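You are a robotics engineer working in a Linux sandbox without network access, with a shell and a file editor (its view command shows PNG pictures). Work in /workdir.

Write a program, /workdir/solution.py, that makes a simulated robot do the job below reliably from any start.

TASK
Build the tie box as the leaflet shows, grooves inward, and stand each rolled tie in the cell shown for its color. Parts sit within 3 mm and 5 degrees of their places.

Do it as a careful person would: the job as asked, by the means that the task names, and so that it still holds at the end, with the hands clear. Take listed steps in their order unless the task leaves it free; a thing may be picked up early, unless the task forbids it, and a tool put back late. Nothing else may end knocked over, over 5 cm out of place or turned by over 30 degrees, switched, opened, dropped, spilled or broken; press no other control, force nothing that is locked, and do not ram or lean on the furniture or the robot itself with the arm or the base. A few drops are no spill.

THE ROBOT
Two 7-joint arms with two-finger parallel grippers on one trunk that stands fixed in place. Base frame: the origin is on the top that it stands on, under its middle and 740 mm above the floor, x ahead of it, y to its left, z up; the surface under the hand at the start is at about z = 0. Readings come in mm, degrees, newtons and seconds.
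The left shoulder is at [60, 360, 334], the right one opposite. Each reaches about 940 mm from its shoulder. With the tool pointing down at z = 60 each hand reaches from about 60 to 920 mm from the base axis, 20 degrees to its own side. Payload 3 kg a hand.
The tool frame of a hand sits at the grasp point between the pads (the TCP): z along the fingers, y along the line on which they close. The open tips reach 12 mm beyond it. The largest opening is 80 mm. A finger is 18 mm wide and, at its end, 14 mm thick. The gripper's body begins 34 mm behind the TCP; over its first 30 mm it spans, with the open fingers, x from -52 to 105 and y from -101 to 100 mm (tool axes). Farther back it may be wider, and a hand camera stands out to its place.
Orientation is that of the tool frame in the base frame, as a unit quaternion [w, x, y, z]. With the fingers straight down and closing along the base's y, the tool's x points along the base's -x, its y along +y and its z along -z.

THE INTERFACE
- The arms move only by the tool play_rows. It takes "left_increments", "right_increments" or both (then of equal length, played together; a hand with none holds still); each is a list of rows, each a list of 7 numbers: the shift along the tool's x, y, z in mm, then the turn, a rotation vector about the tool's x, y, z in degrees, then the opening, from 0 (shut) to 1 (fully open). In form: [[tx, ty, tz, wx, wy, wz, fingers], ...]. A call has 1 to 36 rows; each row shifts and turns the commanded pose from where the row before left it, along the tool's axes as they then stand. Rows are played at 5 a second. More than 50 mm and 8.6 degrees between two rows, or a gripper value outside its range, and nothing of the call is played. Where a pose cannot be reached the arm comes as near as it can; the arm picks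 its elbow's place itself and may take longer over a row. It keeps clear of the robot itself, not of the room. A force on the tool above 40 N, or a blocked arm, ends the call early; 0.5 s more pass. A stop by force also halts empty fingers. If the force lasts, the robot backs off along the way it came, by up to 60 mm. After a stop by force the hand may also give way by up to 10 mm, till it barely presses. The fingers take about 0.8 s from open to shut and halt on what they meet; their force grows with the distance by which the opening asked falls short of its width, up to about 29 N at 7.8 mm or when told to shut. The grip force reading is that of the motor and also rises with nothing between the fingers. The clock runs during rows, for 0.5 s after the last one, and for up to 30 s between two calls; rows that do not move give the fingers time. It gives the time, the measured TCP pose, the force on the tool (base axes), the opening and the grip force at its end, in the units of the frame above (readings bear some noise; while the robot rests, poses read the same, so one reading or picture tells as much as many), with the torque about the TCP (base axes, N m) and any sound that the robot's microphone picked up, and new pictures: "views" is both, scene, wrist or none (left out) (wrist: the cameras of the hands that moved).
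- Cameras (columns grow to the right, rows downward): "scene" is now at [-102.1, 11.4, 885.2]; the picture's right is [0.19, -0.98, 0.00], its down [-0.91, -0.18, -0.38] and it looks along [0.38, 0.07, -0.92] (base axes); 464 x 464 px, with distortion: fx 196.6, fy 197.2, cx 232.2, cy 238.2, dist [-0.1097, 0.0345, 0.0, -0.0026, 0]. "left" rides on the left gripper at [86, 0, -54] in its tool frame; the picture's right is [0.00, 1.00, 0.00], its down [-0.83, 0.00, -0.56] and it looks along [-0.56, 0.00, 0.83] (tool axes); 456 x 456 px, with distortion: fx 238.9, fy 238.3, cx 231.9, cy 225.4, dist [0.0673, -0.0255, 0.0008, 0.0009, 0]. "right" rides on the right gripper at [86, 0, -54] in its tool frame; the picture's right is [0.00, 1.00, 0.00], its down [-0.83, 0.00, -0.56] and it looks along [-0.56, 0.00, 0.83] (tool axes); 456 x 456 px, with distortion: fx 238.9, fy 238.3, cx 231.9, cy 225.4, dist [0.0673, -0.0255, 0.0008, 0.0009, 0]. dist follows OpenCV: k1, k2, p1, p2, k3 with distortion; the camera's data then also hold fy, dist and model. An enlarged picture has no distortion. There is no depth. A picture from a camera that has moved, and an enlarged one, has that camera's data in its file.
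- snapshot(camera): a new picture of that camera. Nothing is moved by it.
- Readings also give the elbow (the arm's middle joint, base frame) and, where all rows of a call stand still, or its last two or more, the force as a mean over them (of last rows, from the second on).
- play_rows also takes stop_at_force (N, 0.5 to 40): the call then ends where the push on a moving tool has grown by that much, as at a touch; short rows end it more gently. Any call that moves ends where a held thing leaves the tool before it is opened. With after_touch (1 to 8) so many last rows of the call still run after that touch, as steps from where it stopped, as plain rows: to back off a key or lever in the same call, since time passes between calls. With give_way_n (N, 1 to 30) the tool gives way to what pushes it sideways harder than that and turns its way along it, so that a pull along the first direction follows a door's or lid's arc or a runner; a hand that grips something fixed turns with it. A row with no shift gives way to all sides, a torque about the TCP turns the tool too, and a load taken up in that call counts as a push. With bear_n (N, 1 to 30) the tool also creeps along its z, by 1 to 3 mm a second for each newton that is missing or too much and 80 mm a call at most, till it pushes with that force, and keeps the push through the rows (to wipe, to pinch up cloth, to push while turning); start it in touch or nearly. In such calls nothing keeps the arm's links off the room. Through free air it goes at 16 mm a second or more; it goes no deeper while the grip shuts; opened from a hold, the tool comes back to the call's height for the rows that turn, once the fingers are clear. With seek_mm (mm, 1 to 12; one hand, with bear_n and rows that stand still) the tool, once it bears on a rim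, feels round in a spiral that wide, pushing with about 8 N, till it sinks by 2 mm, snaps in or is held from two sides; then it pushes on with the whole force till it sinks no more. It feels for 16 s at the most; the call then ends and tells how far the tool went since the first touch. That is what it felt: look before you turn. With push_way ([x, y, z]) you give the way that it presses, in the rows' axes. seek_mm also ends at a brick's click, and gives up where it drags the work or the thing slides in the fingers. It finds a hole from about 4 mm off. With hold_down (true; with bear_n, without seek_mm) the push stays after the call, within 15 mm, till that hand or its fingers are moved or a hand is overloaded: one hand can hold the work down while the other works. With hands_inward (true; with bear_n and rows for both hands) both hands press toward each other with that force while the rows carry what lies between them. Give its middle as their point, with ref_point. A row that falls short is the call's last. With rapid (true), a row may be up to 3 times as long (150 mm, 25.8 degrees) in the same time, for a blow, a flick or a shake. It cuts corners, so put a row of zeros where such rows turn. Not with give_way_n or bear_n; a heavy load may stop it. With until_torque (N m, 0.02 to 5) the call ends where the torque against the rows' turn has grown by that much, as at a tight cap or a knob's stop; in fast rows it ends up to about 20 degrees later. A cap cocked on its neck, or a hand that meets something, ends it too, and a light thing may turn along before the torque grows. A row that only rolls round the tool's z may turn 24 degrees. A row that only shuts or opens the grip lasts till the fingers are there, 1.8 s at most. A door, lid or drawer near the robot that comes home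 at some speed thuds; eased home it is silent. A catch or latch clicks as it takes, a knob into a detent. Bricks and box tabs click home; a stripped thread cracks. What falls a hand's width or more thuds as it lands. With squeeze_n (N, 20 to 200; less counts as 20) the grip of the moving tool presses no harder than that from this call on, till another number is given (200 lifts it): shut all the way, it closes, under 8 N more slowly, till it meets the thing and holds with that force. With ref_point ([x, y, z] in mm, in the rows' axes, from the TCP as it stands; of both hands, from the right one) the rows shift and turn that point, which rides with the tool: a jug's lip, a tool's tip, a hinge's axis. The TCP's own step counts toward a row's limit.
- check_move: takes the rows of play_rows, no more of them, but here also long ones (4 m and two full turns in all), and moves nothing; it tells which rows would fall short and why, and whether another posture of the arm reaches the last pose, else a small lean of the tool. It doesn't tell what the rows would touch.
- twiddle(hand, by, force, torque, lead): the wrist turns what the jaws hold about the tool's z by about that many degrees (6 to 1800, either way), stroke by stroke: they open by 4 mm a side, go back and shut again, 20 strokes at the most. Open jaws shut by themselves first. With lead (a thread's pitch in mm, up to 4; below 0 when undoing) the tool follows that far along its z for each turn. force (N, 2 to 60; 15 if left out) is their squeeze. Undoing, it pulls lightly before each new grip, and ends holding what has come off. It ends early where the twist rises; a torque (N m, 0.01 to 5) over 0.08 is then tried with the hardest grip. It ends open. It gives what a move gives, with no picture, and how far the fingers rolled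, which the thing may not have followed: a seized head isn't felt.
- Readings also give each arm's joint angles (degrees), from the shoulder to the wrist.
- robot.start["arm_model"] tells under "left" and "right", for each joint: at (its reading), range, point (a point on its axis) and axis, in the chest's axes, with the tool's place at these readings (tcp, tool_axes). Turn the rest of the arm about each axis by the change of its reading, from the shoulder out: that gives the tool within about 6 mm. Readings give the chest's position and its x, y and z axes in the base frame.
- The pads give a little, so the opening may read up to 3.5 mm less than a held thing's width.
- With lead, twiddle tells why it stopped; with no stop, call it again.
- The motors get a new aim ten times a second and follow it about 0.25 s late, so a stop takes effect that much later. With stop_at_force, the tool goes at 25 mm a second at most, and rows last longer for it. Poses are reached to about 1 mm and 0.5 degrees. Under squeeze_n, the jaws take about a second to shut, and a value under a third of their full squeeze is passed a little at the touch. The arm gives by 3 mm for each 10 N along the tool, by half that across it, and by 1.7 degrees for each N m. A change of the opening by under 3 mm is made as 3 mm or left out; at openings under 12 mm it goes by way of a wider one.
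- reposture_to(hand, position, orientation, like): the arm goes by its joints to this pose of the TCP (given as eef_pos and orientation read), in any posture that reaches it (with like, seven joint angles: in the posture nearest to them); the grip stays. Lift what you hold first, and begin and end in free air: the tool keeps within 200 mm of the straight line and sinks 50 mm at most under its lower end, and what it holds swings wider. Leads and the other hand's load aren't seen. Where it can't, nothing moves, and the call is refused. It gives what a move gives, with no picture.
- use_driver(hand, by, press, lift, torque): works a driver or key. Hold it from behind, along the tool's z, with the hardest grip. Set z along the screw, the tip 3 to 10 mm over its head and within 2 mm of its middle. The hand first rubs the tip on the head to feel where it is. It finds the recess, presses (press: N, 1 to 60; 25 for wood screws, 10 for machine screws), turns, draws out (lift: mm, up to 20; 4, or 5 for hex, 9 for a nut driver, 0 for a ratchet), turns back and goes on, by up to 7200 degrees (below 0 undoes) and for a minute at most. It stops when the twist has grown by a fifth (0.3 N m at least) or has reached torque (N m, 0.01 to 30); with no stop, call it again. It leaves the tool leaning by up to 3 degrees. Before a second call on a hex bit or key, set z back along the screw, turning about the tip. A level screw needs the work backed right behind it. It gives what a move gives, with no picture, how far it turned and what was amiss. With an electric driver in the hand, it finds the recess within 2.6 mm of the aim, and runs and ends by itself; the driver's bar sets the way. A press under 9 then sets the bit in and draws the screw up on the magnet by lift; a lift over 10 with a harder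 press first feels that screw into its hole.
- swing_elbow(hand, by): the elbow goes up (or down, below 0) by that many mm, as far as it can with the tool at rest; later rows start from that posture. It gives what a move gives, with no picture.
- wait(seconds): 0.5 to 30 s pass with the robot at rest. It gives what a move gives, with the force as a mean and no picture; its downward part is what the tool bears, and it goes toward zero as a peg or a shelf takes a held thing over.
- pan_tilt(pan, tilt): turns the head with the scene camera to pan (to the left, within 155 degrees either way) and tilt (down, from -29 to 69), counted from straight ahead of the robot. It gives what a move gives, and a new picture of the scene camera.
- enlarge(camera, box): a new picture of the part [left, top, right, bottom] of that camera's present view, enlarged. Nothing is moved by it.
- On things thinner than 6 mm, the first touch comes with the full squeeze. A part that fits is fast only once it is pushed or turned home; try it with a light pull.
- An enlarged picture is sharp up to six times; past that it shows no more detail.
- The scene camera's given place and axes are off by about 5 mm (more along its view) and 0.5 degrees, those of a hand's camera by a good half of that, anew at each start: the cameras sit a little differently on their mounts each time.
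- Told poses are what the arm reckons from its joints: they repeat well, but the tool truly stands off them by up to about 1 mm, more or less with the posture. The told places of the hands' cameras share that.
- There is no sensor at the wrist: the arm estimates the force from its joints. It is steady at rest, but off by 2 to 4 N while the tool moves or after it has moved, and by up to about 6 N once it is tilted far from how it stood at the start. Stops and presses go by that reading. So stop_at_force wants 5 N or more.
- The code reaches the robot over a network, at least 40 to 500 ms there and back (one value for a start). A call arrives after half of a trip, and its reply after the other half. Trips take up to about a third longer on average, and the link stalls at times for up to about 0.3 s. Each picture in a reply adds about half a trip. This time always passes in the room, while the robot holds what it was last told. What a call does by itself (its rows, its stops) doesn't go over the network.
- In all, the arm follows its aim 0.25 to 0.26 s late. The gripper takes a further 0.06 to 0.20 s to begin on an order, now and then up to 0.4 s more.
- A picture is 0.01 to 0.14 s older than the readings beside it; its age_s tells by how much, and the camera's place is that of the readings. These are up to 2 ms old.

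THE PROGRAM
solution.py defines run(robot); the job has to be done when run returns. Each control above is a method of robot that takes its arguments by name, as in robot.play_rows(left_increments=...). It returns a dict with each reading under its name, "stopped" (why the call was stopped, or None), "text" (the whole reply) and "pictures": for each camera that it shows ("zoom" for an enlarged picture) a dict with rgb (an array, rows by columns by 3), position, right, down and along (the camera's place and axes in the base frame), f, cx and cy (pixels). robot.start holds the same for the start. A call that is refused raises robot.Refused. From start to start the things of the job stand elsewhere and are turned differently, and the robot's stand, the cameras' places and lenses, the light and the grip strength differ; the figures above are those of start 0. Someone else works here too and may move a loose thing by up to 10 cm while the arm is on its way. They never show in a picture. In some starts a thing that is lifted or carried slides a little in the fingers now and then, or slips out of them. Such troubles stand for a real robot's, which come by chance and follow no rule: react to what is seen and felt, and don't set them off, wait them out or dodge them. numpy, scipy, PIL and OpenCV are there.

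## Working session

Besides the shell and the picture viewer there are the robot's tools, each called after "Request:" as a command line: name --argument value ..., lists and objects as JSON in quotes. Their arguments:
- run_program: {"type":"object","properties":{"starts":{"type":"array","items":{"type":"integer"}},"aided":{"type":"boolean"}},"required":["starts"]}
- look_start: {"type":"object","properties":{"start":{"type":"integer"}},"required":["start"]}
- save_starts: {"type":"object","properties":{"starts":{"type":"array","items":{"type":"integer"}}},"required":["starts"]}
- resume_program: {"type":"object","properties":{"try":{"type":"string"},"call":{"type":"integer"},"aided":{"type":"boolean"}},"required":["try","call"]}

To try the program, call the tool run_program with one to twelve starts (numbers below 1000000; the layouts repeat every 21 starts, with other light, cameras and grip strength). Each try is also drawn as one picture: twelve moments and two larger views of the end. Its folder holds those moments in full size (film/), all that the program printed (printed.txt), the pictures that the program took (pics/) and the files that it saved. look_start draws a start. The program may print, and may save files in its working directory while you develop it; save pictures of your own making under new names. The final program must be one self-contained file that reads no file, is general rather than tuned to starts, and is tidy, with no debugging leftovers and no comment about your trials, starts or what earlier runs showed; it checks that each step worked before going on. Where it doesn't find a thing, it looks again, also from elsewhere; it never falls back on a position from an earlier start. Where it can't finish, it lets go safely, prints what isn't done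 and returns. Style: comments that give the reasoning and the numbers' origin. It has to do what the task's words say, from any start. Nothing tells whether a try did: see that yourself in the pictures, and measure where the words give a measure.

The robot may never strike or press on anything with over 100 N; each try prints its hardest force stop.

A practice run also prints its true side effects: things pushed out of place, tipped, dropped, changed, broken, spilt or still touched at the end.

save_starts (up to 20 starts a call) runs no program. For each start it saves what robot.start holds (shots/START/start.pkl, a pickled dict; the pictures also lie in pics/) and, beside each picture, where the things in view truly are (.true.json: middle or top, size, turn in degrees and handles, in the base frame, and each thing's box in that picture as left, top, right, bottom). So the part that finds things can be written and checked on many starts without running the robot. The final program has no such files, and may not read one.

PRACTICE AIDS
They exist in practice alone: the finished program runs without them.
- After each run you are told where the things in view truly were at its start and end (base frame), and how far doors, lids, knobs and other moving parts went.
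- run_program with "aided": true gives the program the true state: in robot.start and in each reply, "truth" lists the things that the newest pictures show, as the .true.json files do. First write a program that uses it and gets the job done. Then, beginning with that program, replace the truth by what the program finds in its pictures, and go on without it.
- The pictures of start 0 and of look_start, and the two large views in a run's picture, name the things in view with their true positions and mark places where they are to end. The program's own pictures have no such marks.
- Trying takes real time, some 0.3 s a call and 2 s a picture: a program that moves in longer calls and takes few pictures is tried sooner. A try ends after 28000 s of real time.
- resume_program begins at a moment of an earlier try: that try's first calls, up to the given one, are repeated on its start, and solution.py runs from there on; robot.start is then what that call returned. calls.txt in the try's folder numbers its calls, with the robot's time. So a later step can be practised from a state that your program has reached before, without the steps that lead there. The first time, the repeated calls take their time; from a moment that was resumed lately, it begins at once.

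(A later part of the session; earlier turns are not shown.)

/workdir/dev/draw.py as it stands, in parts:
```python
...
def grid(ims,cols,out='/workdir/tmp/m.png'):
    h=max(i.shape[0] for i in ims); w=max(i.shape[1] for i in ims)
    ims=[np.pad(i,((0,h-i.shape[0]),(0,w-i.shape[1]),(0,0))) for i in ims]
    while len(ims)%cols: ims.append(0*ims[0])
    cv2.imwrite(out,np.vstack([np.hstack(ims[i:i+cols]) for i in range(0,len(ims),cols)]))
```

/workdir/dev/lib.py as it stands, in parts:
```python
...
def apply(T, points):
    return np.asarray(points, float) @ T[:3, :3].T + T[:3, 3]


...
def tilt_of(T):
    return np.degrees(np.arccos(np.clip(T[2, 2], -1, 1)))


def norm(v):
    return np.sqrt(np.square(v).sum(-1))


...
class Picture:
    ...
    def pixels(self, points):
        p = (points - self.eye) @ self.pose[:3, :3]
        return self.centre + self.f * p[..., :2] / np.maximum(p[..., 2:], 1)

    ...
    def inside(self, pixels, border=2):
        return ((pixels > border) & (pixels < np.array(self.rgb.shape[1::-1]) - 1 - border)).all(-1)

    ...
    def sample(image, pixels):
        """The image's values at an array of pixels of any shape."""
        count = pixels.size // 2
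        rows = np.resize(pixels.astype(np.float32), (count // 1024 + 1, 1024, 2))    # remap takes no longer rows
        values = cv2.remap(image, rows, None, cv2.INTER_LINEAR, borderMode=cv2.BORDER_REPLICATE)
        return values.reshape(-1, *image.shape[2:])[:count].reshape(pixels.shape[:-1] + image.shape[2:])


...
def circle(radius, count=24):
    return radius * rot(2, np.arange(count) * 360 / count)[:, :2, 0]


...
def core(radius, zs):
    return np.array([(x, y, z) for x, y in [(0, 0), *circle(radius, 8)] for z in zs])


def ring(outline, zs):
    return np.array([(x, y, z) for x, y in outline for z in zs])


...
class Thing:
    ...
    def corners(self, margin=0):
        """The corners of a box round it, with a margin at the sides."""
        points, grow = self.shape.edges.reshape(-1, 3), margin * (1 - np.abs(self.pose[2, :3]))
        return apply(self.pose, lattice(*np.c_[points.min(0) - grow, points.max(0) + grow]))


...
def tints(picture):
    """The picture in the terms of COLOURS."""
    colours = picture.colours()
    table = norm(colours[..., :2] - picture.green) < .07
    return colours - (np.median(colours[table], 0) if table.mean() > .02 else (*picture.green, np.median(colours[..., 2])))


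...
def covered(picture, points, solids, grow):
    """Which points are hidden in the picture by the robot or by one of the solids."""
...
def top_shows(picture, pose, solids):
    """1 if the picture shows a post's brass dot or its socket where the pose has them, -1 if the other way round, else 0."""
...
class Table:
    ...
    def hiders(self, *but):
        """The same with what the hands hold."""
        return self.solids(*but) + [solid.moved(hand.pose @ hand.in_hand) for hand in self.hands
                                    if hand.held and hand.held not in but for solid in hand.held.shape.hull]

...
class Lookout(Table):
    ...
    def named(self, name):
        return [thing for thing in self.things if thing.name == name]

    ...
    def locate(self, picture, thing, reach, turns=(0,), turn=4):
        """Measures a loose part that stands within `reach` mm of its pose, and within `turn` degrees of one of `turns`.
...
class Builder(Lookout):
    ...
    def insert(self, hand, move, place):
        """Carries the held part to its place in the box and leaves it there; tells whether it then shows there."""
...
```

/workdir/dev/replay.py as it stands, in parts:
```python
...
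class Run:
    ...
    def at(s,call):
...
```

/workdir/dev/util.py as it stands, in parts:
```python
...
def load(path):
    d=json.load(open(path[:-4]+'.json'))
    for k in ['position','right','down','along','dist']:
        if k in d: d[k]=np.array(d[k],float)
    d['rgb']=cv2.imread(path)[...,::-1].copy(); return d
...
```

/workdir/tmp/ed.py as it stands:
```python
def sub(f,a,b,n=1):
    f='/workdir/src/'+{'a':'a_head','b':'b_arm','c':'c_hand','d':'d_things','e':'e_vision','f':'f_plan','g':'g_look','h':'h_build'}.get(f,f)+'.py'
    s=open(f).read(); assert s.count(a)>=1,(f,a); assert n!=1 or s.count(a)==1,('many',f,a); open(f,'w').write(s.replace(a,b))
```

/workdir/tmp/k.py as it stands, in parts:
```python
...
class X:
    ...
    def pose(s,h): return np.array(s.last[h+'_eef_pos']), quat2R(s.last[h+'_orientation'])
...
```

```bash
cd /workdir && cat src/d_things.py
```

```text
# ---------------------------------------------------------------------------------------------- the things

def loop(points):
    """The edges of a closed polygon."""
    points = np.asarray(points, float)
    return np.stack([points, np.roll(points, -1, 0)], 1)


def prism(outline, axis, low, high):
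    """The edges of an outline that is drawn out along an axis."""
    ends = [np.insert(np.array(outline, float), axis, at, 1) for at in (low, high)]
    return np.vstack([loop(ends[0]), loop(ends[1]), np.stack(ends, 1)])


def rectangle(half_x, half_y, notches=(), depth=0):
    """A rectangle round the origin, with notches 6 mm wide in its +y side."""
    cuts = [(x + dx, half_y - dy) for x in sorted(notches, reverse=True) for dx, dy in ((3, 0), (3, depth), (-3, depth), (-3, 0))]
    return np.array([(-half_x, -half_y), (half_x, -half_y), (half_x, half_y), *cuts, (-half_x, half_y)], float)


def flat(outline, z):
    return loop(np.insert(np.array(outline, float), 2, z, 1))


def circle(radius, count=24):
    return radius * rot(2, np.arange(count) * 360 / count)[:, :2, 0]


def lattice(xs, ys, zs):
    return np.array(list(itertools.product(xs, ys, zs)), float)


class Shape:
    """What a kind of thing looks like, in its own frame: z up from the middle of its foot.

    hull: the solids that a hand must avoid.  blocks: finer ones that tell which of its own edges are hidden.
    marks: (colour, weight, points); points in it should show its colour, those round it (weight < 0) should not.
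    """

    def __init__(self, hull, edges, marks=(), blocks=None, turns=(0,)):
        self.hull, self.edges, self.marks, self.blocks, self.turns = hull, edges, marks, blocks or hull, turns
        self.half = hull[0].half
        self.height = 2 * self.half[2]
        self.size = norm(edges[..., :2]).max()
        self.thickness, self.round, self.long = 2 * self.half[1], bool(hull[0].radius), self.half[0] > 30
        self.middle = frame((0, 0, self.half[2]))

    def resting(self, R):
        """The pose on the table, with the middle over the origin, after quarter turns R."""
        return frame((0, 0, np.abs(R[2]) @ self.half), R) @ inv(self.middle)

    def outline(self, eye):
        """The shape with only those of its edges that bound it as it is seen from a point in its own frame."""
        middles = self.edges.mean(1)
        aside = np.cross(middles - eye, self.edges[:, 1] - middles)
        hits = [np.isfinite(self.hull[0].entry(eye, middles + mm * aside / norm(aside)[:, None], 0)) for mm in (.05, -.05)]
        return Shape(self.hull, self.edges[~(hits[0] & hits[1])])

    def turned_over(self, pose, R):
        """The pose after a turn R about the middle."""
        return pose @ self.middle @ frame(R=R) @ inv(self.middle)


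def board(length, thickness, height, colour, edges):
    along = np.linspace(-length / 2 + 5, length / 2 - 5, 12)
    marks = [(colour, 1, lattice(along, [0], [height - 4])), (colour, -.3, lattice([-length / 2 - 12, length / 2 + 12], [0], [height - 4]))]
    return Shape([block((-length / 2, length / 2), (-thickness / 2, thickness / 2), (0, height))], edges, marks)


def wall(length, grooves):
    return board(length, 9, 50, 'red wood', prism(rectangle(length / 2, 4.5, grooves, 3), 2, 0, 50))


def divider(length, slots, way):
    """Its slots reach half way through, from the top (way 1) or from below (way -1)."""
    return board(length, 5, 46, 'pale wood', prism(rectangle(length / 2, 23, slots, 23) * (1, way) + (0, 23), 1, -2.5, 2.5))


def cylinder(radius, height, marks):
    return Shape([block((-radius, radius), (-radius, radius), (0, height), radius)],
                 np.vstack([flat(circle(radius), 0), flat(circle(radius), height)]), marks)


def core(radius, zs):
    return np.array([(x, y, z) for x, y in [(0, 0), *circle(radius, 8)] for z in zs])


def ring(outline, zs):
    return np.array([(x, y, z) for x, y in outline for z in zs])


# The kit's sizes, measured in close pictures.  Every groove, slot and socket is 1 mm wider than what goes into it.
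FLOOR = 18                   # top of the base
PEG = np.array([108.5, 73])  # the pegs stand at the four mirror images of this point; the walls run between them
PITCH = 71                   # from one cell to the next
PEGS = lattice((-1, 1), (-1, 1), [0])[:, :2] * PEG
PLATE = lattice(range(-28, 29, 4), [-87], [FLOOR + 1])    # the brass plate marks the front

POST = Shape(
    [block((-12, 12), (-12, 12), (0, 60))],
    prism([(-12, -12), (12, -12), (12, -5), (6, -5), (6, 5), (12, 5), (12, 12), (5, 12), (5, 6), (-5, 6), (-5, 12), (-12, 12)], 2, 0, 60),
    [('post', 1, core(7, (6, 30, 54))), ('post', -.7, ring(circle(28, 12), (6, 54)))],
    [block(xs, ys, (0, 60)) for xs, ys in (((-12, 6), (-12, 6)), ((-12, 12), (-12, -5)), ((-12, -5), (-12, 12)), ((5, 12), (5, 12)))])
POST_END_FOR_END = rot(2, 90) @ rot(0, 180)    # leaves its grooves where they were
BOARDS = {'long wall': wall(204, (-PITCH / 2, PITCH / 2)), 'short wall': wall(133, (0,)),
          'long divider': divider(213, (-PITCH / 2, PITCH / 2), 1), 'cross divider': divider(142, (0,), -1)}
TIES = {colour: cylinder(26, 75, [(colour, 1, core(18, (10, 40, 70))), (colour, -.7, ring(circle(40, 12), (10, 70)))])
        for colour in ('red', 'blue', 'yellow', 'green', 'purple', 'white')}
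BASE = Shape(
    [block((-126.5, 126.5), (-91, 91), (0, FLOOR))] + [block((x - 4, x + 4), (y - 4, y + 4), (0, 32)) for x, y in PEGS],
    np.vstack([flat(rectangle(126.4, 90.8), FLOOR - .4), flat(rectangle(103, 67.5), FLOOR + 1)]),
    [('dark wood', .5, np.vstack([lattice(range(-90, 91, 12), (-76, 76), [FLOOR]), lattice((-119, -112, 112, 119), range(-56, 57, 12), [FLOOR])])),
     ('felt', .5, lattice(range(-96, 97, 16), range(-60, 61, 15), [FLOOR])),
     ('dark wood', -.5, np.vstack([lattice(range(-120, 121, 12), (-104, -58, 58, 104), [FLOOR]), lattice((-140, -94, 94, 140), range(-56, 57, 12), [FLOOR])]))],
    turns=range(-180, 0, 4))

# The rack holds the boards side by side, 36 mm apart and 8 mm over the table.
RACKED = [(name, upright(0, 36 * (i - 3), 8)) for i, name in enumerate(
    ['cross divider'] * 2 + ['short wall'] * 2 + ['long divider'] + ['long wall'] * 2)]
RACK = Shape([block((-42, 42), (-131, 131), (0, 22))], np.vstack([apply(T, BOARDS[name].edges) for name, T in RACKED]),
             [(colour, weight / 7, apply(T, points)) for name, T in RACKED for colour, weight, points in BOARDS[name].marks],
             [BOARDS[name].hull[0].moved(T) for name, T in RACKED] + [block((-42, 42), (-131, 131), (0, 22))], range(-180, 180, 4))

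# The leaflet is an A3 sheet that leans back by 30 degrees; SHEET leads from its frame to that of its face.
SHEET = frame((0, 0, 1), rot(0, 60))
LEAFLET = Shape(
    [block((-220, 220), (0, 305), (-6, 6)).moved(T @ SHEET) for T in (np.eye(4), upright(0, 300, 0, 180))],
    apply(SHEET, np.vstack([flat(rectangle(212, 149) + (0, 149), 0), flat(rectangle(48, 34.5) + (102, 45), 0)])),
    [('white', 1, apply(SHEET, lattice((-200, -170, -30, 0, 30, 170, 200), (10, 40, 70), [0]))),
     ('white', -.6, lattice(range(-200, 201, 25), [-14], [0])), ('white', -.4, apply(SHEET, lattice((-228, 228), (10, 40, 70), [0])))],
    [block((-213, 213), (0, 300), (-6, 0)).moved(SHEET)], range(-130, -49, 4))
PLAN = SHEET @ frame((102, 45, 0))    # the view from above, drawn at a scale of 0.38
PLAN_SCALE = 0.38

# The spray can is no part of the job, but it is tall and as yellow as one of the ties.
CAN = cylinder(28, 210, [('yellow', .7, core(14, (15, 55, 95, 135))), ('teal', .6, core(14, (185,))),
                         ('yellow', -.3, ring(circle(48, 12), (15, 95)))])

LOOSE = {**{colour + ' tie': (shape, 1) for colour, shape in TIES.items()}, 'corner post': (POST, 4)}    # shape and number
KIT = {**LOOSE, **{name: (shape, [other for other, _ in RACKED].count(name)) for name, shape in BOARDS.items()}}


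class Thing:
    def __init__(self, name, shape, pose):
        self.name, self.shape, self.pose = name, shape, pose
        self.place = None     # once it is in the box: where it should be, in the base's frame
        self.seat = None      # and where it was seen to be

    @property
    def solids(self):
        return [solid.moved(self.pose) for solid in self.shape.hull]

    @property
    def fallen(self):
        return tilt_of(self.pose) > 6

    @property
    def spot(self):
        return (self.pose @ self.shape.middle)[:2, 3]

    def corners(self, margin=0):
        """The corners of a box round it, with a margin at the sides."""
        points, grow = self.shape.edges.reshape(-1, 3), margin * (1 - np.abs(self.pose[2, :3]))
        return apply(self.pose, lattice(*np.c_[points.min(0) - grow, points.max(0) + grow]))


def together(things, origin):
    """One shape for things that stand together, in the frame `origin`."""
    parts = [(thing.shape, inv(origin) @ thing.pose) for thing in things]
    return Shape([solid.moved(T) for shape, T in parts for solid in shape.hull],
                 np.vstack([apply(T, shape.edges) for shape, T in parts]),
                 [(colour, weight / len(parts), apply(T, points)) for shape, T in parts for colour, weight, points in shape.marks],
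                 [solid.moved(T) for shape, T in parts for solid in shape.blocks], range(-180, 180, 4))
```

```bash
cd /workdir && grep -n -E "FLIPPED|=====|locate|anyhow|SNAP" runs/032_start40/log.txt | cut -c1-170 | head -70
```

```text
1:SNAP 154 advance
2:===== set aside corner post ('left', 99, array([ 0.  ,  3.21, 50.83]), array([-0.  , -0.64, -0.77]))
11:  locate corner post 0.99 True [  58.88 -241.59] [-1.16 -0.55 -0.58]
13:  locate corner post 0.86 True [  59.05 -241.54] [0.17 0.04 0.5 ]
14:FLIPPED
15:SNAP 164 advance
16:===== set aside corner post ('left', 413, array([3.35, 0.  , 9.28]), array([-0.67,  0.  ,  0.74]))
21:  locate corner post 0.87 True [  58.97 -241.56] [-0.02 -0.08  0.18]
27:===== set down corner post left [ 350. -220.] 180.0 tilt 90
40:  locate corner post 0.96 True [ 349.61 -220.29] [ 0.   -0.15  0.  ]
41:SNAP 184 advance
42:===== set aside corner post ('right', 39, array([ 4.64,  0.  , 48.87]), array([-0.93,  0.  , -0.37]))
58:  locate corner post 0.92 True [ 350.29 -221.14] [0.   0.85 0.  ]
59:FLIPPED
60:SNAP 201 advance
61:===== set aside corner post ('left', 65, array([ 0.  ,  3.54, 50.54]), array([-0.  , -0.71, -0.71]))
77:  locate corner post 0.94 True [ 409.38 -220.12] [-0.83  0.   -0.  ]
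83:===== set down corner post left [ 440. -180.] -59.99999999999999 tilt 0
98:  locate corner post 0.89 True [ 440.41 -179.63] [-0.86 -0.28 -0.51]
99:FLIPPED
100:SNAP 235 advance
101:===== set aside corner post ('right', 340, array([3.35, 0.  , 9.28]), array([-0.67,  0.  ,  0.74]))
117:  locate corner post 0.88 True [ 440.74 -180.39] [-0.08  0.83 -0.51]
123:===== set down corner post right [ 445.   -285.98] -120.00000000000001 tilt 90
140:  locate corner post 0.96 True [ 444.83 -286.02] [ 0.   -0.38  0.  ]
141:SNAP 271 advance
142:===== set aside corner post ('right', 44, array([ 4.64,  0.  , 48.87]), array([-0.93,  0.  , -0.37]))
155:  locate corner post 0.93 True [ 444.99 -286.79] [0.   0.52 0.  ]
161:===== set down corner post right [ 460. -260.] -90.00000000000001 tilt 0
179:  locate corner post 0.94 True [ 460.07 -260.42] [ 0.57 -0.54 -0.15]
```

```bash
cd /workdir && sed -n 1,20p runs/032_start40/log.txt | cut -c1-200; cat runs/032_start40/calls.txt | cut -c1-100 | sed -n 150,170p; cat dev/log.py; cat tmp/v.py
```

```text
SNAP 154 advance
===== set aside corner post ('left', 99, array([ 0.  ,  3.21, 50.83]), array([-0.  , -0.64, -0.77]))
#155 t243 rows l 2 [405.5 317.5 126.4] F [-4.4 -1.3 -1.2] T [ 0.09 -0.26 -0.27] w 38.1 left joints allow a turn about the tool's z of: [210.0, -120.0] 
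#156 t245 rep l [415. 205. 136.] [ 34.   8.  -5. 140. -16.  60.  23.] OFF 2.8 
#157 t247 rep l [390.  81. 139.] [ 36.   9.  13. 139. -35.  54.  38.]  
#158 t249 rep l [323. -43. 138.] [ 36.  11.  26. 139. -54.  41.  52.]  
#159 t250 rep l [ 213. -154.  135.] [ 41.  17.  31. 135. -80.  24.  72.]  
#160 t252 rep l [  60. -238.  145.] [  32.   36.   54.  125. -119.   21.  100.]  
#161 t254 rep l [  60. -238.  106.] [  33.   43.   53.  124. -126.   26.  102.]  
#163 pic left [0, 0, 456, 456]
  locate corner post 0.99 True [  58.88 -241.59] [-1.16 -0.55 -0.58]
#164 pic left [108, 22, 344, 258]
  locate corner post 0.86 True [  59.05 -241.54] [0.17 0.04 0.5 ]
FLIPPED
SNAP 164 advance
===== set aside corner post ('left', 413, array([3.35, 0.  , 9.28]), array([-0.67,  0.  ,  0.74]))
#165 t258 rows l 2 [  59.9 -237.3  106.1] F [-1.2  1.7  0.1] T [-0.29  0.05 -0.16] w 38.1 left joints allow a turn about the tool's z of: [20.0, -10.0] 
#166 t259 rep l [  59. -238.  106.] [  29.   46.   57.  125. -130.   30.  102.]  
#168 pic left [0, 0, 456, 456]
#169 pic left [107, 15, 350, 258]
150 234.4 s enlarge
151 237.1 s play_rows
152 238.6 s play_rows
153 240.2 s play_rows
154 240.5 s enlarge
155 243.3 s play_rows
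156 245.1 s reposture_to
157 246.6 s reposture_to
158 248.8 s reposture_to
159 250.4 s reposture_to
160 252.3 s reposture_to
161 253.5 s reposture_to
162 255.0 s wait
163 255.3 s enlarge
164 255.9 s enlarge
165 257.7 s play_rows
166 258.8 s reposture_to
167 260.3 s wait
168 260.6 s enlarge
169 261.2 s enlarge
170 262.5 s play_rows


import pickle, time, traceback
np.set_printoptions(precision=2, suppress=True, linewidth=220)
LOG = open('log.txt', 'w')
def log(*a):
    print(*a, file=LOG, flush=True)
class Spy:
    def __init__(self, robot):
        self._r, self.start, self.Refused, self.n, self.pic = robot, robot.start, robot.Refused, 0, 0
    def __getattr__(self, name):
        f = getattr(self._r, name)
        def call(**k):
            self.n += 1
            try:
                r = f(**k)
            except self._r.Refused as e:
                log(f'#{self.n} {name} REFUSED', str(e)[:200], np.array(k.get('like', 0))); raise
            if name == 'reposture_to':
                q = np.array(r[k['hand'] + '_joint angles'])
                log(f'#{self.n} t{r["t"]:.0f} rep {k["hand"][0]}', np.array(k['position']).round(), q.round(), 'OFF %.1f' % np.abs(q - k['like']).max() if np.abs(q - k['like']).max() > 2 else '', r['stopped'] or '')
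            elif name == 'play_rows':
                h = 'left' if 'left_increments' in k else 'right'; rows = np.array(k[h + '_increments'])
                log(f'#{self.n} t{r["t"]:.0f} rows {h[0]} {len(rows)}', np.array(r[h + '_eef_pos']), 'F', np.array(r[h + '_wrist_force']), 'T', np.array(r[h + '_torque']), 'w', r[h + '_width'], 
                    *[l[:160] for l in r['text'].split('\n') if not re.match(r'[\w ,]+: [\[\d-]', l) and l.strip() and 'as was asked' not in l][:3], 'STOP' * bool(r['stopped']))
            elif name == 'wait':
                pass
            elif name == 'enlarge':
                log(f'#{self.n} pic', k['camera'], k['box'])
            return r
        return call

_shoot=Lookout.shoot
STATES=open('states.pkl','wb')
def _sh(self,hand=None,points=None):
    p=_shoot(self,hand,points)
    pickle.dump(dict(call=self.robot.n,hand=hand and hand.name,pose=p.pose,told=p.told,spheres=p.spheres,screens=[(s.pose,s.half,s.radius,m) for s,m in p.screens],
        things=[(t.name,t.pose,t.place,t.seat) for t in self.things],hands=[(h.pose,h.q,h.width,h.held and h.held.name,h.in_hand) for h in self.hands],gripped=[h.gripped for h in self.hands]),STATES); STATES.flush()
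    return p
Lookout.shoot=_sh
_cal=calibrate
def calibrate(camera,pictures,base,*a):
    r,v=_cal(camera,pictures,base,*a); n=len(v)*6
    log('CAL',camera.name,v[0],'base',base.pose[:3,3],round(yaw_of(base.pose),2),'px',np.median(np.abs(r.fun[:-n])).round(3),len(r.fun),'own',np.abs(v[2:]).max(0))

# ---- snapshots of the whole state, for resuming
import io, zlib, base64
SHAPES={'post':POST,'base':BASE,'rack':RACK,'leaflet':LEAFLET,'can':CAN,**BOARDS,**TIES}
SNAPS=open('snaps.pkl','wb')
class _P(pickle.Pickler):
    def persistent_id(s,o):
        if isinstance(o,Spy): return ('robot',)
        if isinstance(o,Shape): return next((('shape',k) for k,v in SHAPES.items() if v is o),None)
        if isinstance(o,np.ndarray) and o.ndim==3 and o.shape[0]>400: return ('img',o.shape)
        if isinstance(o,type) and o.__name__ in globals() and globals()[o.__name__] is o: return ('class',o.__name__)
    def reducer_override(s,o):
        if type(o).__name__ in ('Thing','Hand','Arm','Camera','Picture','Solid'): return (object.__new__,(type(o),),o.__dict__)
        return NotImplemented
def snap(job,what):
    b=io.BytesIO(); _P(b,4).dump((job.__dict__,)); pickle.dump((job.robot.n,what,zlib.compress(b.getvalue())),SNAPS); SNAPS.flush(); log('SNAP',job.robot.n,what)
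def unsnap(blob,robot):
    class U(pickle.Unpickler):
        def persistent_load(s,p):
            return robot if p[0]=='robot' else SHAPES[p[1]] if p[0]=='shape' else globals()[p[1]] if p[0]=='class' else np.zeros(p[1],np.float32)
    job=Job.__new__(Job); job.__dict__.update(U(io.BytesIO(zlib.decompress(blob))).load()[0]); return job
def _wrap(name):
    f=getattr(Job,name)
    def g(self,*a):
        snap(self,name); return f(self,*a)
    setattr(Job,name,g)
_wrap('advance'); _wrap('free_hands')
import sys; sys.path.insert(0,'dev')
from replay import *
r=Run(sys.argv[1]); cols=int(sys.argv[2]); sc=float(sys.argv[3])
grid([show(*r.at(int(c)),scale=sc) for c in sys.argv[4:]],cols)
```

```bash
cd /workdir && cp runs/030_start40/pics/000_* runs/032_start40/pics/ 2>/dev/null; cat dev/draw.py | head -40; cat > tmp/f1.py <<'E'
import sys; sys.path.insert(0,'dev')
from replay import *
r=Run('032_start40')
ims=[]
for c in (164,169,198,232,239,203):
    cs=[k for k in r.st if abs(k-c)<4]
    print(c,cs)
for c in sorted(r.st):
    j,h,p=r.at(c)
    if h is None or h.held: continue
    t=min(j.named('corner post'),key=lambda t:norm(t.spot-h.pose[:2,3]))
    if p.f<300: continue
    j.locate(p,t,5,(0,) if t.fallen else range(0,360,90),4)
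    print(c,top_shows(p,t.pose,j.hiders(t)),tilt_of(t.pose))
    im=p.rgb.astype(np.uint8).copy()
    for z in (60,0):
        pts=apply(t.pose, np.vstack([core(2, [z]), ring([(-8, -8), (-8, 0), (0, -8), (-8, 8), (8, -8)], [z])]))
        px=p.pixels(pts); print('   ',z,p.sample(tints(p),px)[:,1].round(2))
        for u in px: cv2.circle(im,tuple(u.round().astype(int)),1,(0,0,255),-1)
    ims.append(cv2.resize(im,(456,456)))
grid(ims,4)
E
python tmp/f1.py
```

```text
from lib import *
def draw(p,things,scale=2,solids=None,labels=None):
    im=cv2.resize(np.clip(p.rgb[...,::-1]*1.3,0,255).astype(np.uint8),None,fx=scale,fy=scale,interpolation=cv2.INTER_CUBIC)
    for i,t in enumerate(things):
        others=[s for o in things if o is not t for s in o.solids] if solids is None else solids
        pts,_=visible_edges(p,t.shape,t.pose,others,3)
        for u,v in (p.pixels(apply(t.pose,pts))+.5)*scale-.5: cv2.circle(im,(int(round(u)),int(round(v))),0 if scale<2 else 1,(255,255,0),-1)
        if len(pts) and labels:
            u,v=p.pixels(t.pose[:3,3])*scale; cv2.putText(im,labels[i],(int(u),int(v)+10),0,.45,(0,255,255),1)
    return im
def grid(ims,cols,out='/workdir/tmp/m.png'):
    h=max(i.shape[0] for i in ims); w=max(i.shape[1] for i in ims)
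    ims=[np.pad(i,((0,h-i.shape[0]),(0,w-i.shape[1]),(0,0))) for i in ims]
    while len(ims)%cols: ims.append(0*ims[0])
    cv2.imwrite(out,np.vstack([np.hstack(ims[i:i+cols]) for i in range(0,len(ims),cols)]))
164 [163, 164]
169 [168, 169]
198 [200, 201]
232 [230, 235]
239 []
203 [200, 201]
  locate corner post 0.86 True [  59.05 -241.54] [0.17 0.04 0.5 ]
164 -1 0.0
    60 [-0.36 -0.37 -0.36 -0.34 -0.37 -0.39 -0.34 -0.33 -0.33 -0.15 -0.16 -0.24 -0.16 -0.2 ]
    0 [-0.37 -0.36 -0.36 -0.36 -0.36 -0.32 -0.38 -0.36 -0.34 -0.31 -0.31 -0.36 -0.31 -0.38]
  locate corner post 0.87 True [  58.97 -241.56] [-0.02 -0.08  0.18]
169 1 180.0
    60 [-0.36 -0.36 -0.34 -0.35 -0.35 -0.35 -0.38 -0.36 -0.34 -0.31 -0.35 -0.31 -0.37 -0.3 ]
    0 [-0.29 -0.36 -0.34 -0.28 -0.29 -0.29 -0.29 -0.31 -0.36 -0.14 -0.18 -0.14 -0.15 -0.15]
  locate corner post 0.96 True [ 349.61 -220.29] [ 0.   -0.15  0.  ]
184 0 90.0
    60 [-0.27 -0.26 -0.28 -0.28 -0.28 -0.27 -0.27 -0.28 -0.27 -0.26 -0.26 -0.25 -0.31 -0.25]
    0 [-0.34 -0.35 -0.33 -0.33 -0.32 -0.33 -0.33 -0.31 -0.34 -0.3  -0.32 -0.3  -0.35 -0.29]
  locate corner post 0.92 True [ 350.29 -221.14] [0.   0.85 0.  ]
201 -1 90.0
    60 [-0.63 -0.63 -0.68 -0.64 -0.58 -0.64 -0.62 -0.67 -0.57 -0.4  -0.41 -0.41 -0.46 -0.41]
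    0 [-0.07 -0.07 -0.07 -0.08 -0.08 -0.07 -0.08 -0.08 -0.07 -0.16 -0.08 -0.16 -0.2  -0.16]
  locate corner post 0.94 True [ 409.38 -220.12] [-0.83  0.   -0.  ]
218 0 90.0
    60 [-0.3  -0.32 -0.3  -0.28 -0.28 -0.29 -0.29 -0.31 -0.31 -0.31 -0.31 -0.29 -0.29 -0.37]
    0 [-0.27 -0.27 -0.26 -0.26 -0.26 -0.26 -0.27 -0.27 -0.27 -0.25 -0.26 -0.26 -0.24 -0.31]
  locate corner post 0.89 True [ 440.41 -179.63] [-0.86 -0.28 -0.51]
235 -1 0.0
    60 [-0.45 -0.45 -0.45 -0.44 -0.45 -0.46 -0.42 -0.43 -0.42 -0.22 -0.23 -0.28 -0.22 -0.23]
    0 [-0.47 -0.47 -0.5  -0.46 -0.46 -0.46 -0.45 -0.5  -0.5  -0.39 -0.4  -0.47 -0.37 -0.44]
  locate corner post 0.88 True [ 440.74 -180.39] [-0.08  0.83 -0.51]
252 0 180.0
    60 [-0.43 -0.4  -0.45 -0.43 -0.39 -0.42 -0.44 -0.41 -0.42 -0.37 -0.42 -0.36 -0.45 -0.33]
    0 [-0.34 -0.38 -0.35 -0.34 -0.34 -0.34 -0.34 -0.35 -0.38 -0.21 -0.21 -0.22 -0.19 -0.19]
  locate corner post 0.96 True [ 444.83 -286.02] [ 0.   -0.38  0.  ]
271 0 90.0
    60 [-0.24 -0.23 -0.26 -0.26 -0.26 -0.24 -0.25 -0.25 -0.24 -0.25 -0.23 -0.24 -0.29 -0.24]
    0 [-0.32 -0.33 -0.34 -0.33 -0.34 -0.32 -0.37 -0.39 -0.36 -0.3  -0.33 -0.27 -0.32 -0.26]
  locate corner post 0.93 True [ 444.99 -286.79] [0.   0.52 0.  ]
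284 1 90.0
    60 [-0.62 -0.63 -0.6  -0.47 -0.42 -0.43 -0.57 -0.68 -0.78 -0.37 -0.34 -0.34 -0.37 -0.35]
    0 [-0.25 -0.25 -0.25 -0.23 -0.24 -0.26 -0.23 -0.25 -0.25 -0.29 -0.26 -0.28 -0.31 -0.28]
  locate corner post 0.94 True [ 460.07 -260.42] [ 0.57 -0.54 -0.15]
304 1 0.0
    60 [-0.53 -0.71 -0.33 -0.59 -0.69 -0.61 -0.68 -0.5  -0.68 -0.23 -0.25 -0.24 -0.26 -0.27]
    0 [-0.19 -0.15 -0.15 -0.19 -0.28 -0.28 -0.28 -0.19 -0.16 -0.25 -0.61 -0.26 -0.24 -0.17]
```

View /workdir/tmp/m.png

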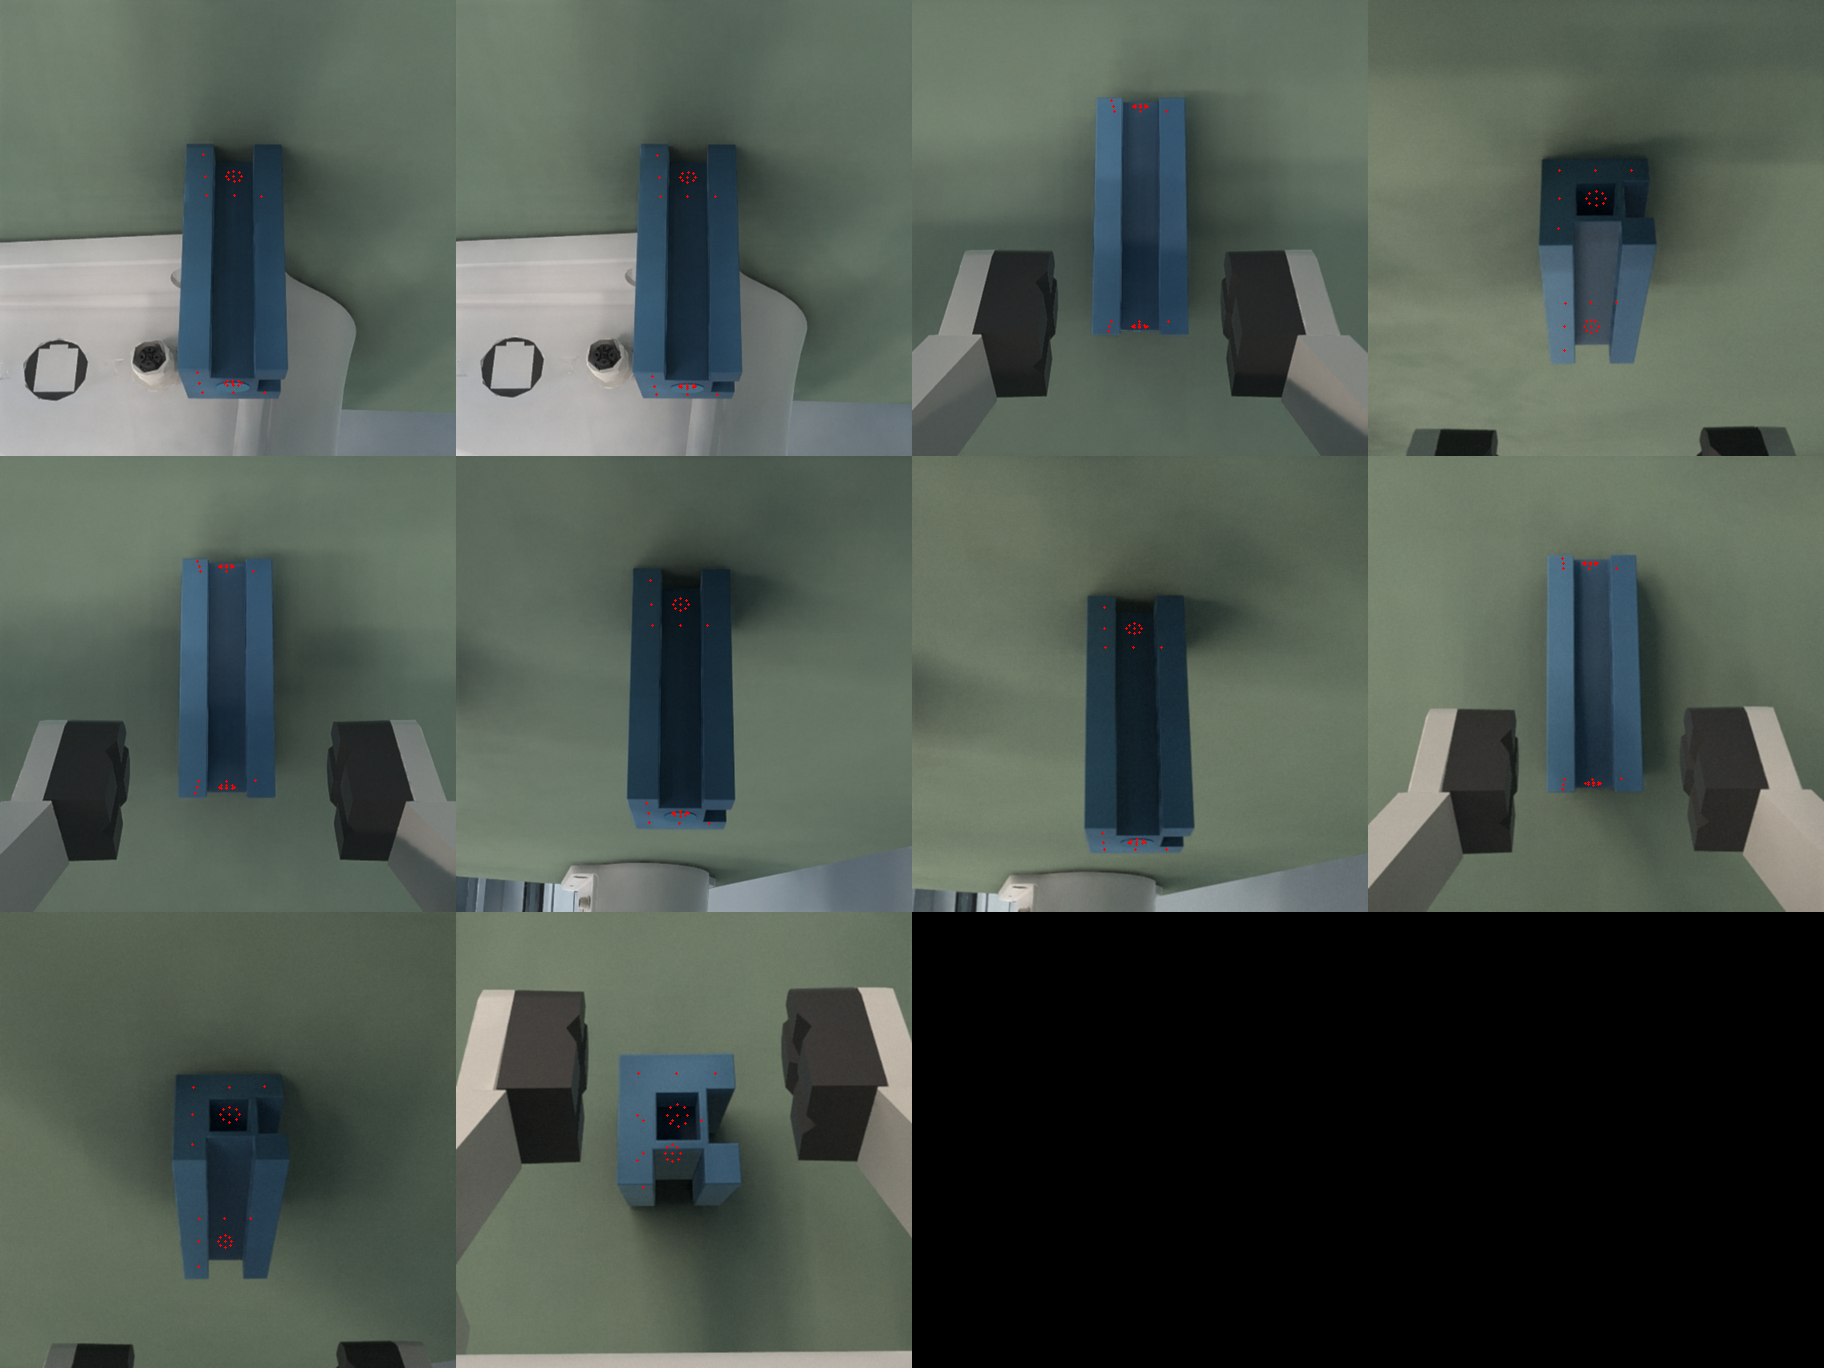

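```bash
cd /workdir && cat > tmp/f2.py <<'E'
import sys,os; sys.path.insert(0,'dev')
from replay import *
import builtins; builtins.log=lambda *a:0
out=[]
runs=sorted(os.path.basename(d) for d in glob.glob('runs/0[23]*_start*'))
runs=[r for r in runs if int(r[:3])>=24]
for name in runs[int(sys.argv[1])::2]:
    try: r=Run(name)
    except Exception as e: continue
    n=0
    for c in sorted(r.st):
        d=r.st[c]
        if d['hand'] is None or any(h[3] for h in d['hands']): continue
        if not any(t[0]=='corner post' and t[3] is None for t in d['things']): continue
        try: j,h,p=r.at(c)
        except Exception as e: break
        ts=[t for t in j.named('corner post') if t.seat is None and p.inside(p.pixels(t.corners())).all() and norm(t.pose[:3,3]-p.eye)/p.f<.7]
        for t in ts:
            if not j.locate(p,t,5,(0,),4): continue
            for sign,z in ((1,60),(-1,0)):
                pts=apply(t.pose, np.vstack([core(2, [z]), ring([(-8, -8), (-8, 0), (0, -8), (-8, 8), (8, -8)], [z])]))
                ray=p.eye-pts[0]; cs=sign*t.pose[:3,2]@ray/norm(ray)
                if cs<.15 or covered(p,pts,j.hiders(t),0).any(): continue
                px=p.pixels(pts); v=p.sample(tints(p),px); dv=np.median(v[:9],0)-np.median(v[9:],0)
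                rr=int(16*p.f/norm(ray)); im=cv2.getRectSubPix(p.rgb.astype(np.float32),(2*rr,2*rr),tuple(map(float,px[0])))
                out.append((name,c,sign,cs,dv,tilt_of(t.pose),cv2.resize(im,(60,60))))
pickle.dump(out,open(f'tmp/f2_{sys.argv[1]}.pkl','wb'))
print(len(out))
E
export OMP_NUM_THREADS=1; (timeout 550 python tmp/f2.py 0 & timeout 550 python tmp/f2.py 1; wait)
```

```text
43
49
```

```bash
cd /workdir && cat > tmp/f3.py <<'E'
import pickle,numpy as np,cv2
o=pickle.load(open('tmp/f2_0.pkl','rb'))+pickle.load(open('tmp/f2_1.pkl','rb'))
o.sort(key=lambda x:x[4][2])
ims=[]
for n,c,s,cs,dv,tl,im in o:
    im=cv2.resize(np.clip(im[...,::-1]*1.5,0,255).astype(np.uint8),(110,110))
    im=np.vstack([im,np.zeros((26,110,3),np.uint8)])
    cv2.putText(im,'%s c%.2f s%d'%(n[:3],cs,s),(0,120),0,.36,(255,255,255),1)
    cv2.putText(im,'%.2f %.2f %.2f'%tuple(dv),(0,132),0,.36,(0,255,255),1)
    ims.append(im)
while len(ims)%14: ims.append(0*ims[0])
cv2.imwrite('tmp/m.png',np.vstack([np.hstack(ims[i:i+14]) for i in range(0,len(ims),14)]))
E
python tmp/f3.py
```

```text
(no output)
```

View /workdir/tmp/m.png

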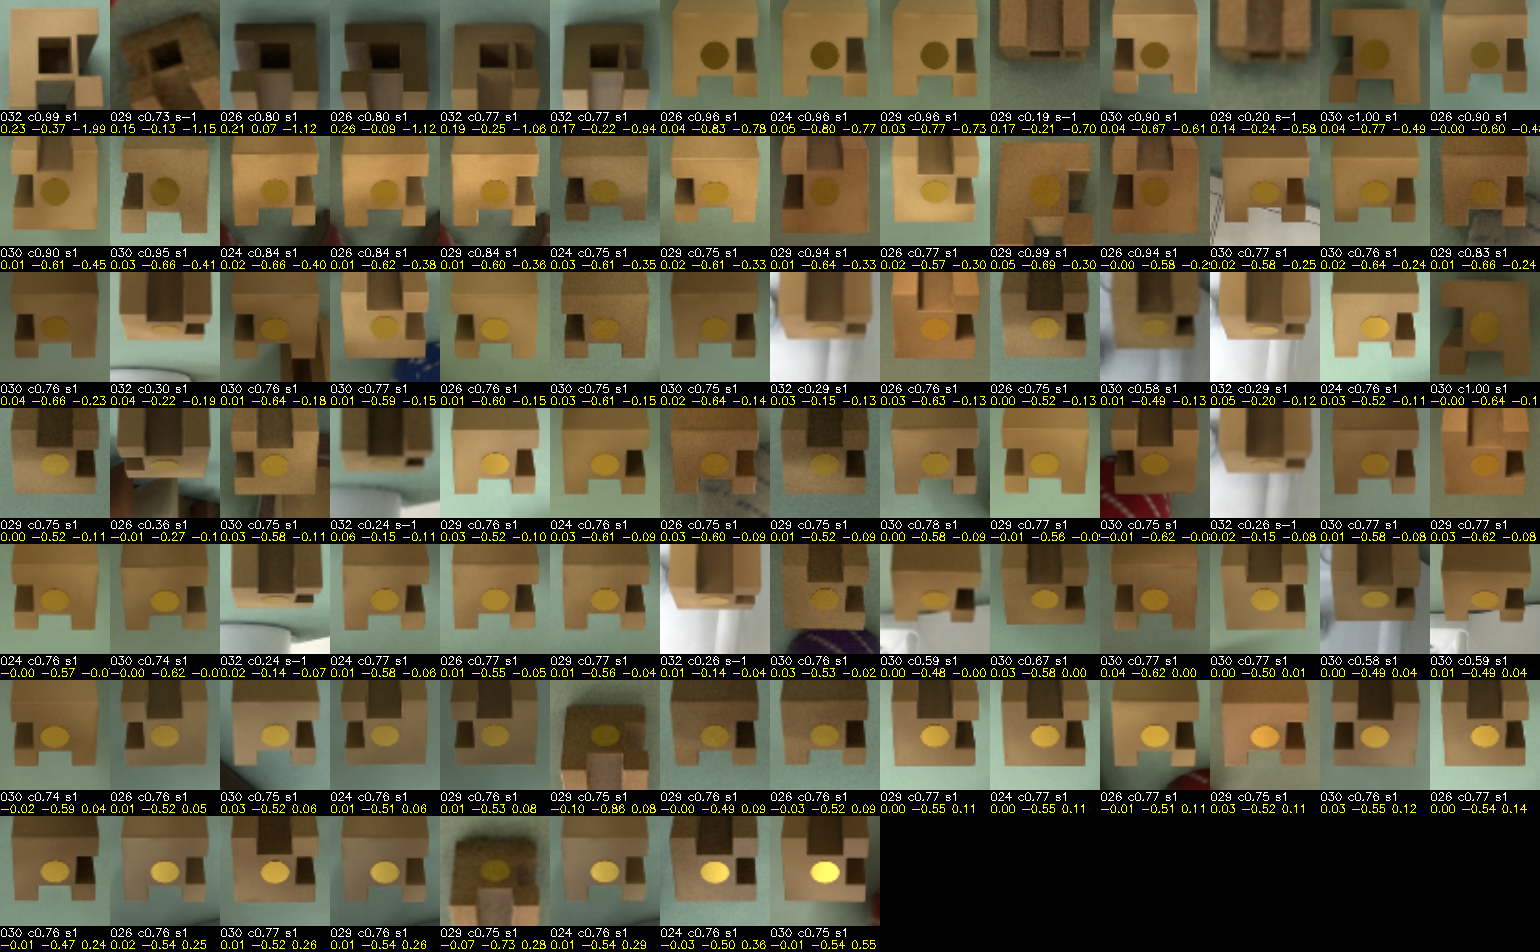

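```bash
cd /workdir && cat tmp/ed.py; python - <<'E'
import sys; sys.path.insert(0,'tmp')
from ed import sub
sub('e','''            blue = picture.sample(tints(picture), pixels)[:, 1]
            return sign if blue[:9].mean() - blue[9:].mean() < -.22 else -sign    # the dot has 0.4 to 0.8 less than the wood
''','''            # Against the wood round it the socket is darker and redder (0.3 to 0.9 by this measure), the dot less blue (0 to -1.1).
            tint = picture.sample(tints(picture), pixels)
            hollow = (np.median(tint[:9], 0) - np.median(tint[9:], 0)) @ (2, 1, -.4)
            return sign * (int(hollow < .05) - int(hollow > .22))
''')
E
python - <<'E'
import pickle,numpy as np
o=pickle.load(open('/workdir/tmp/f2_0.pkl','rb'))+pickle.load(open('/workdir/tmp/f2_1.pkl','rb'))
print(np.sort([x[4]@(2,1,-.4) for x in o]).round(2))
E
tail -3 tmp/d2.txt; grep -E "=====|DROP|TROUBLE|drop" tmp/dry/0.3_2_7.txt | cut -c1-150 | head -50
```

```text
def sub(f,a,b,n=1):
    f='/workdir/src/'+{'a':'a_head','b':'b_arm','c':'c_hand','d':'d_things','e':'e_vision','f':'f_plan','g':'g_look','h':'h_build'}.get(f,f)+'.py'
    s=open(f).read(); assert s.count(a)>=1,(f,a); assert n!=1 or s.count(a)==1,('many',f,a); open(f,'w').write(s.replace(a,b))
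[-1.1  -0.99 -0.77 -0.7  -0.65 -0.63 -0.63 -0.61 -0.61 -0.61 -0.6  -0.6
 -0.59 -0.59 -0.59 -0.59 -0.58 -0.57 -0.56 -0.55 -0.55 -0.55 -0.55 -0.54
 -0.54 -0.54 -0.54 -0.54 -0.53 -0.53 -0.53 -0.53 -0.52 -0.52 -0.52 -0.52
 -0.52 -0.51 -0.51 -0.51 -0.51 -0.5  -0.5  -0.5  -0.5  -0.5  -0.49 -0.49
 -0.49 -0.48 -0.48 -0.48 -0.47 -0.47 -0.47 -0.46 -0.46 -0.46 -0.46 -0.45
 -0.45 -0.44 -0.44 -0.44 -0.44 -0.43 -0.42 -0.42 -0.41 -0.41 -0.41 -0.41
 -0.41 -0.41 -0.4  -0.33 -0.23 -0.1  -0.08 -0.07 -0.06 -0.06 -0.04  0.02
  0.27  0.4   0.5   0.55  0.63  0.86  0.89  0.93]
16 ok | drops 12 aside 18 slide 3 shove 0 trouble 2 sum 662 [] ['  57.16 -149.44    0.  '] 84s
17 ok | drops 0 aside 1 slide 0 shove 0 trouble 0 sum 833 [136] [] 21s
18 ok | drops 9 aside 8 slide 1 shove 0 trouble 0 sum 1060 [124, 140] ['-15.42 -25.73   0.  '] 100s
===== slide [108.5 -73.    0. ] [   5.77 -159.9     0.  ]
===== set aside red tie ('left', 0, array([ 0.,  0., 66.]), array([ 0.,  0., -1.]))
===== set down red tie left [220. -80.] -59.99999999999999 tilt 0
===== slide [108.5 -73.    0. ] [   5.77 -159.9     0.  ]
===== set aside blue tie ('left', 0, array([ 0.,  0., 66.]), array([ 0.,  0., -1.]))
===== set down blue tie left [ 380. -220.] 119.99999999999999 tilt 0
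===== slide [108.5 -73.    0. ] [   5.77 -159.9     0.  ]
===== set aside corner post ('right', 4, array([ 0.,  0., 51.]), array([ 0.,  0., -1.]))
===== set down corner post right [ 500. -180.] -59.99999999999999 tilt 0
TROUBLE Traceback (most recent call last):
    self.q=a+(q-a)*j.rnd.random(); self.pose=self.aim=self.arm.tool(self.q); j.drop(self); raise Trouble('left the tool')
DROPPED corner post [184.9  95.3 119.4]
===== set aside corner post ('right', 39, array([ 0.  ,  4.64, 48.87]), array([-0.  , -0.93, -0.37]))
===== set down corner post right [ 440. -320.] 150.0 tilt 0
TROUBLE Traceback (most recent call last):
    self.q=a+(q-a)*j.rnd.random(); self.pose=self.aim=self.arm.tool(self.q); j.drop(self); raise Trouble('left the tool')
DROPPED corner post [223.73  76.87 133.72]
===== set aside corner post ('right', 345, array([ 5., -0., 10.]), array([-1.,  0., -0.]))
===== set down corner post right [ 525.98 -195.  ] -30.00000000000003 tilt 90
===== set aside corner post ('left', 68, array([ 4.81,  0.  , 48.38]), array([-0.96,  0.  , -0.28]))
===== set down corner post left [540. 400.] 90.0 tilt 0
===== slide [108.5 -73.    0. ] [   5.77 -159.9     0.  ]
===== set aside corner post ('right', 1, array([ 0.,  0., 51.]), array([ 0.,  0., -1.]))
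===== set down corner post right [ 500. -180.] 0.0 tilt 0
===== slide [108.5 -73.    0. ] [   5.77 -159.9     0.  ]
===== corner post right 1 lean 0 [ 0.  0. 51.] [108.5 -73. ] [ 23.  12.  -1. 142.   0.  25.  22.] [ 71.  19.   4. 128.  -2.  33.  64.]
===== corner post left 17 lean 20 [ 0.    0.   53.05] [108.5  73. ] [ 82.  15.  -5. 135.  21.  47.  28.] [ 13.  -4.  13. 157.  19.  44.  22.]
TROUBLE Traceback (most recent call last):
    self.q=a+(q-a)*j.rnd.random(); self.pose=self.aim=self.arm.tool(self.q); j.drop(self); raise Trouble('left the tool')
DROPPED corner post [131.81 -90.43 115.96]
===== set aside corner post None
===== set aside red tie ('left', 0, array([ 0.,  0., 66.]), array([ 0.,  0., -1.]))
===== set down red tie left [220. -80.] -59.99999999999999 tilt 0
===== set aside corner post None
===== set aside red tie ('left', 0, array([ 0.,  0., 66.]), array([ 0.,  0., -1.]))
===== set down red tie left [220. -80.] -59.99999999999999 tilt 0
===== set aside corner post None
===== set aside red tie ('left', 0, array([ 0.,  0., 66.]), array([ 0.,  0., -1.]))
===== set down red tie left [220. -80.] -59.99999999999999 tilt 0
===== set aside corner post None
===== set aside red tie ('left', 0, array([ 0.,  0., 66.]), array([ 0.,  0., -1.]))
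===== set down red tie left [220. -80.] -59.99999999999999 tilt 0
===== set aside corner post None
===== set aside red tie ('left', 0, array([ 0.,  0., 66.]), array([ 0.,  0., -1.]))
===== set down red tie left [220. -80.] -59.99999999999999 tilt 0
TROUBLE Traceback (most recent call last):
    self.q=a+(q-a)*j.rnd.random(); self.pose=self.aim=self.arm.tool(self.q); j.drop(self); raise Trouble('left the tool')
DROPPED red tie [220.06 -80.15 151.  ]
===== set aside corner post None
===== set aside red tie ('left', 0, array([ 0.,  0., 66.]), array([ 0.,  0., -1.]))
```

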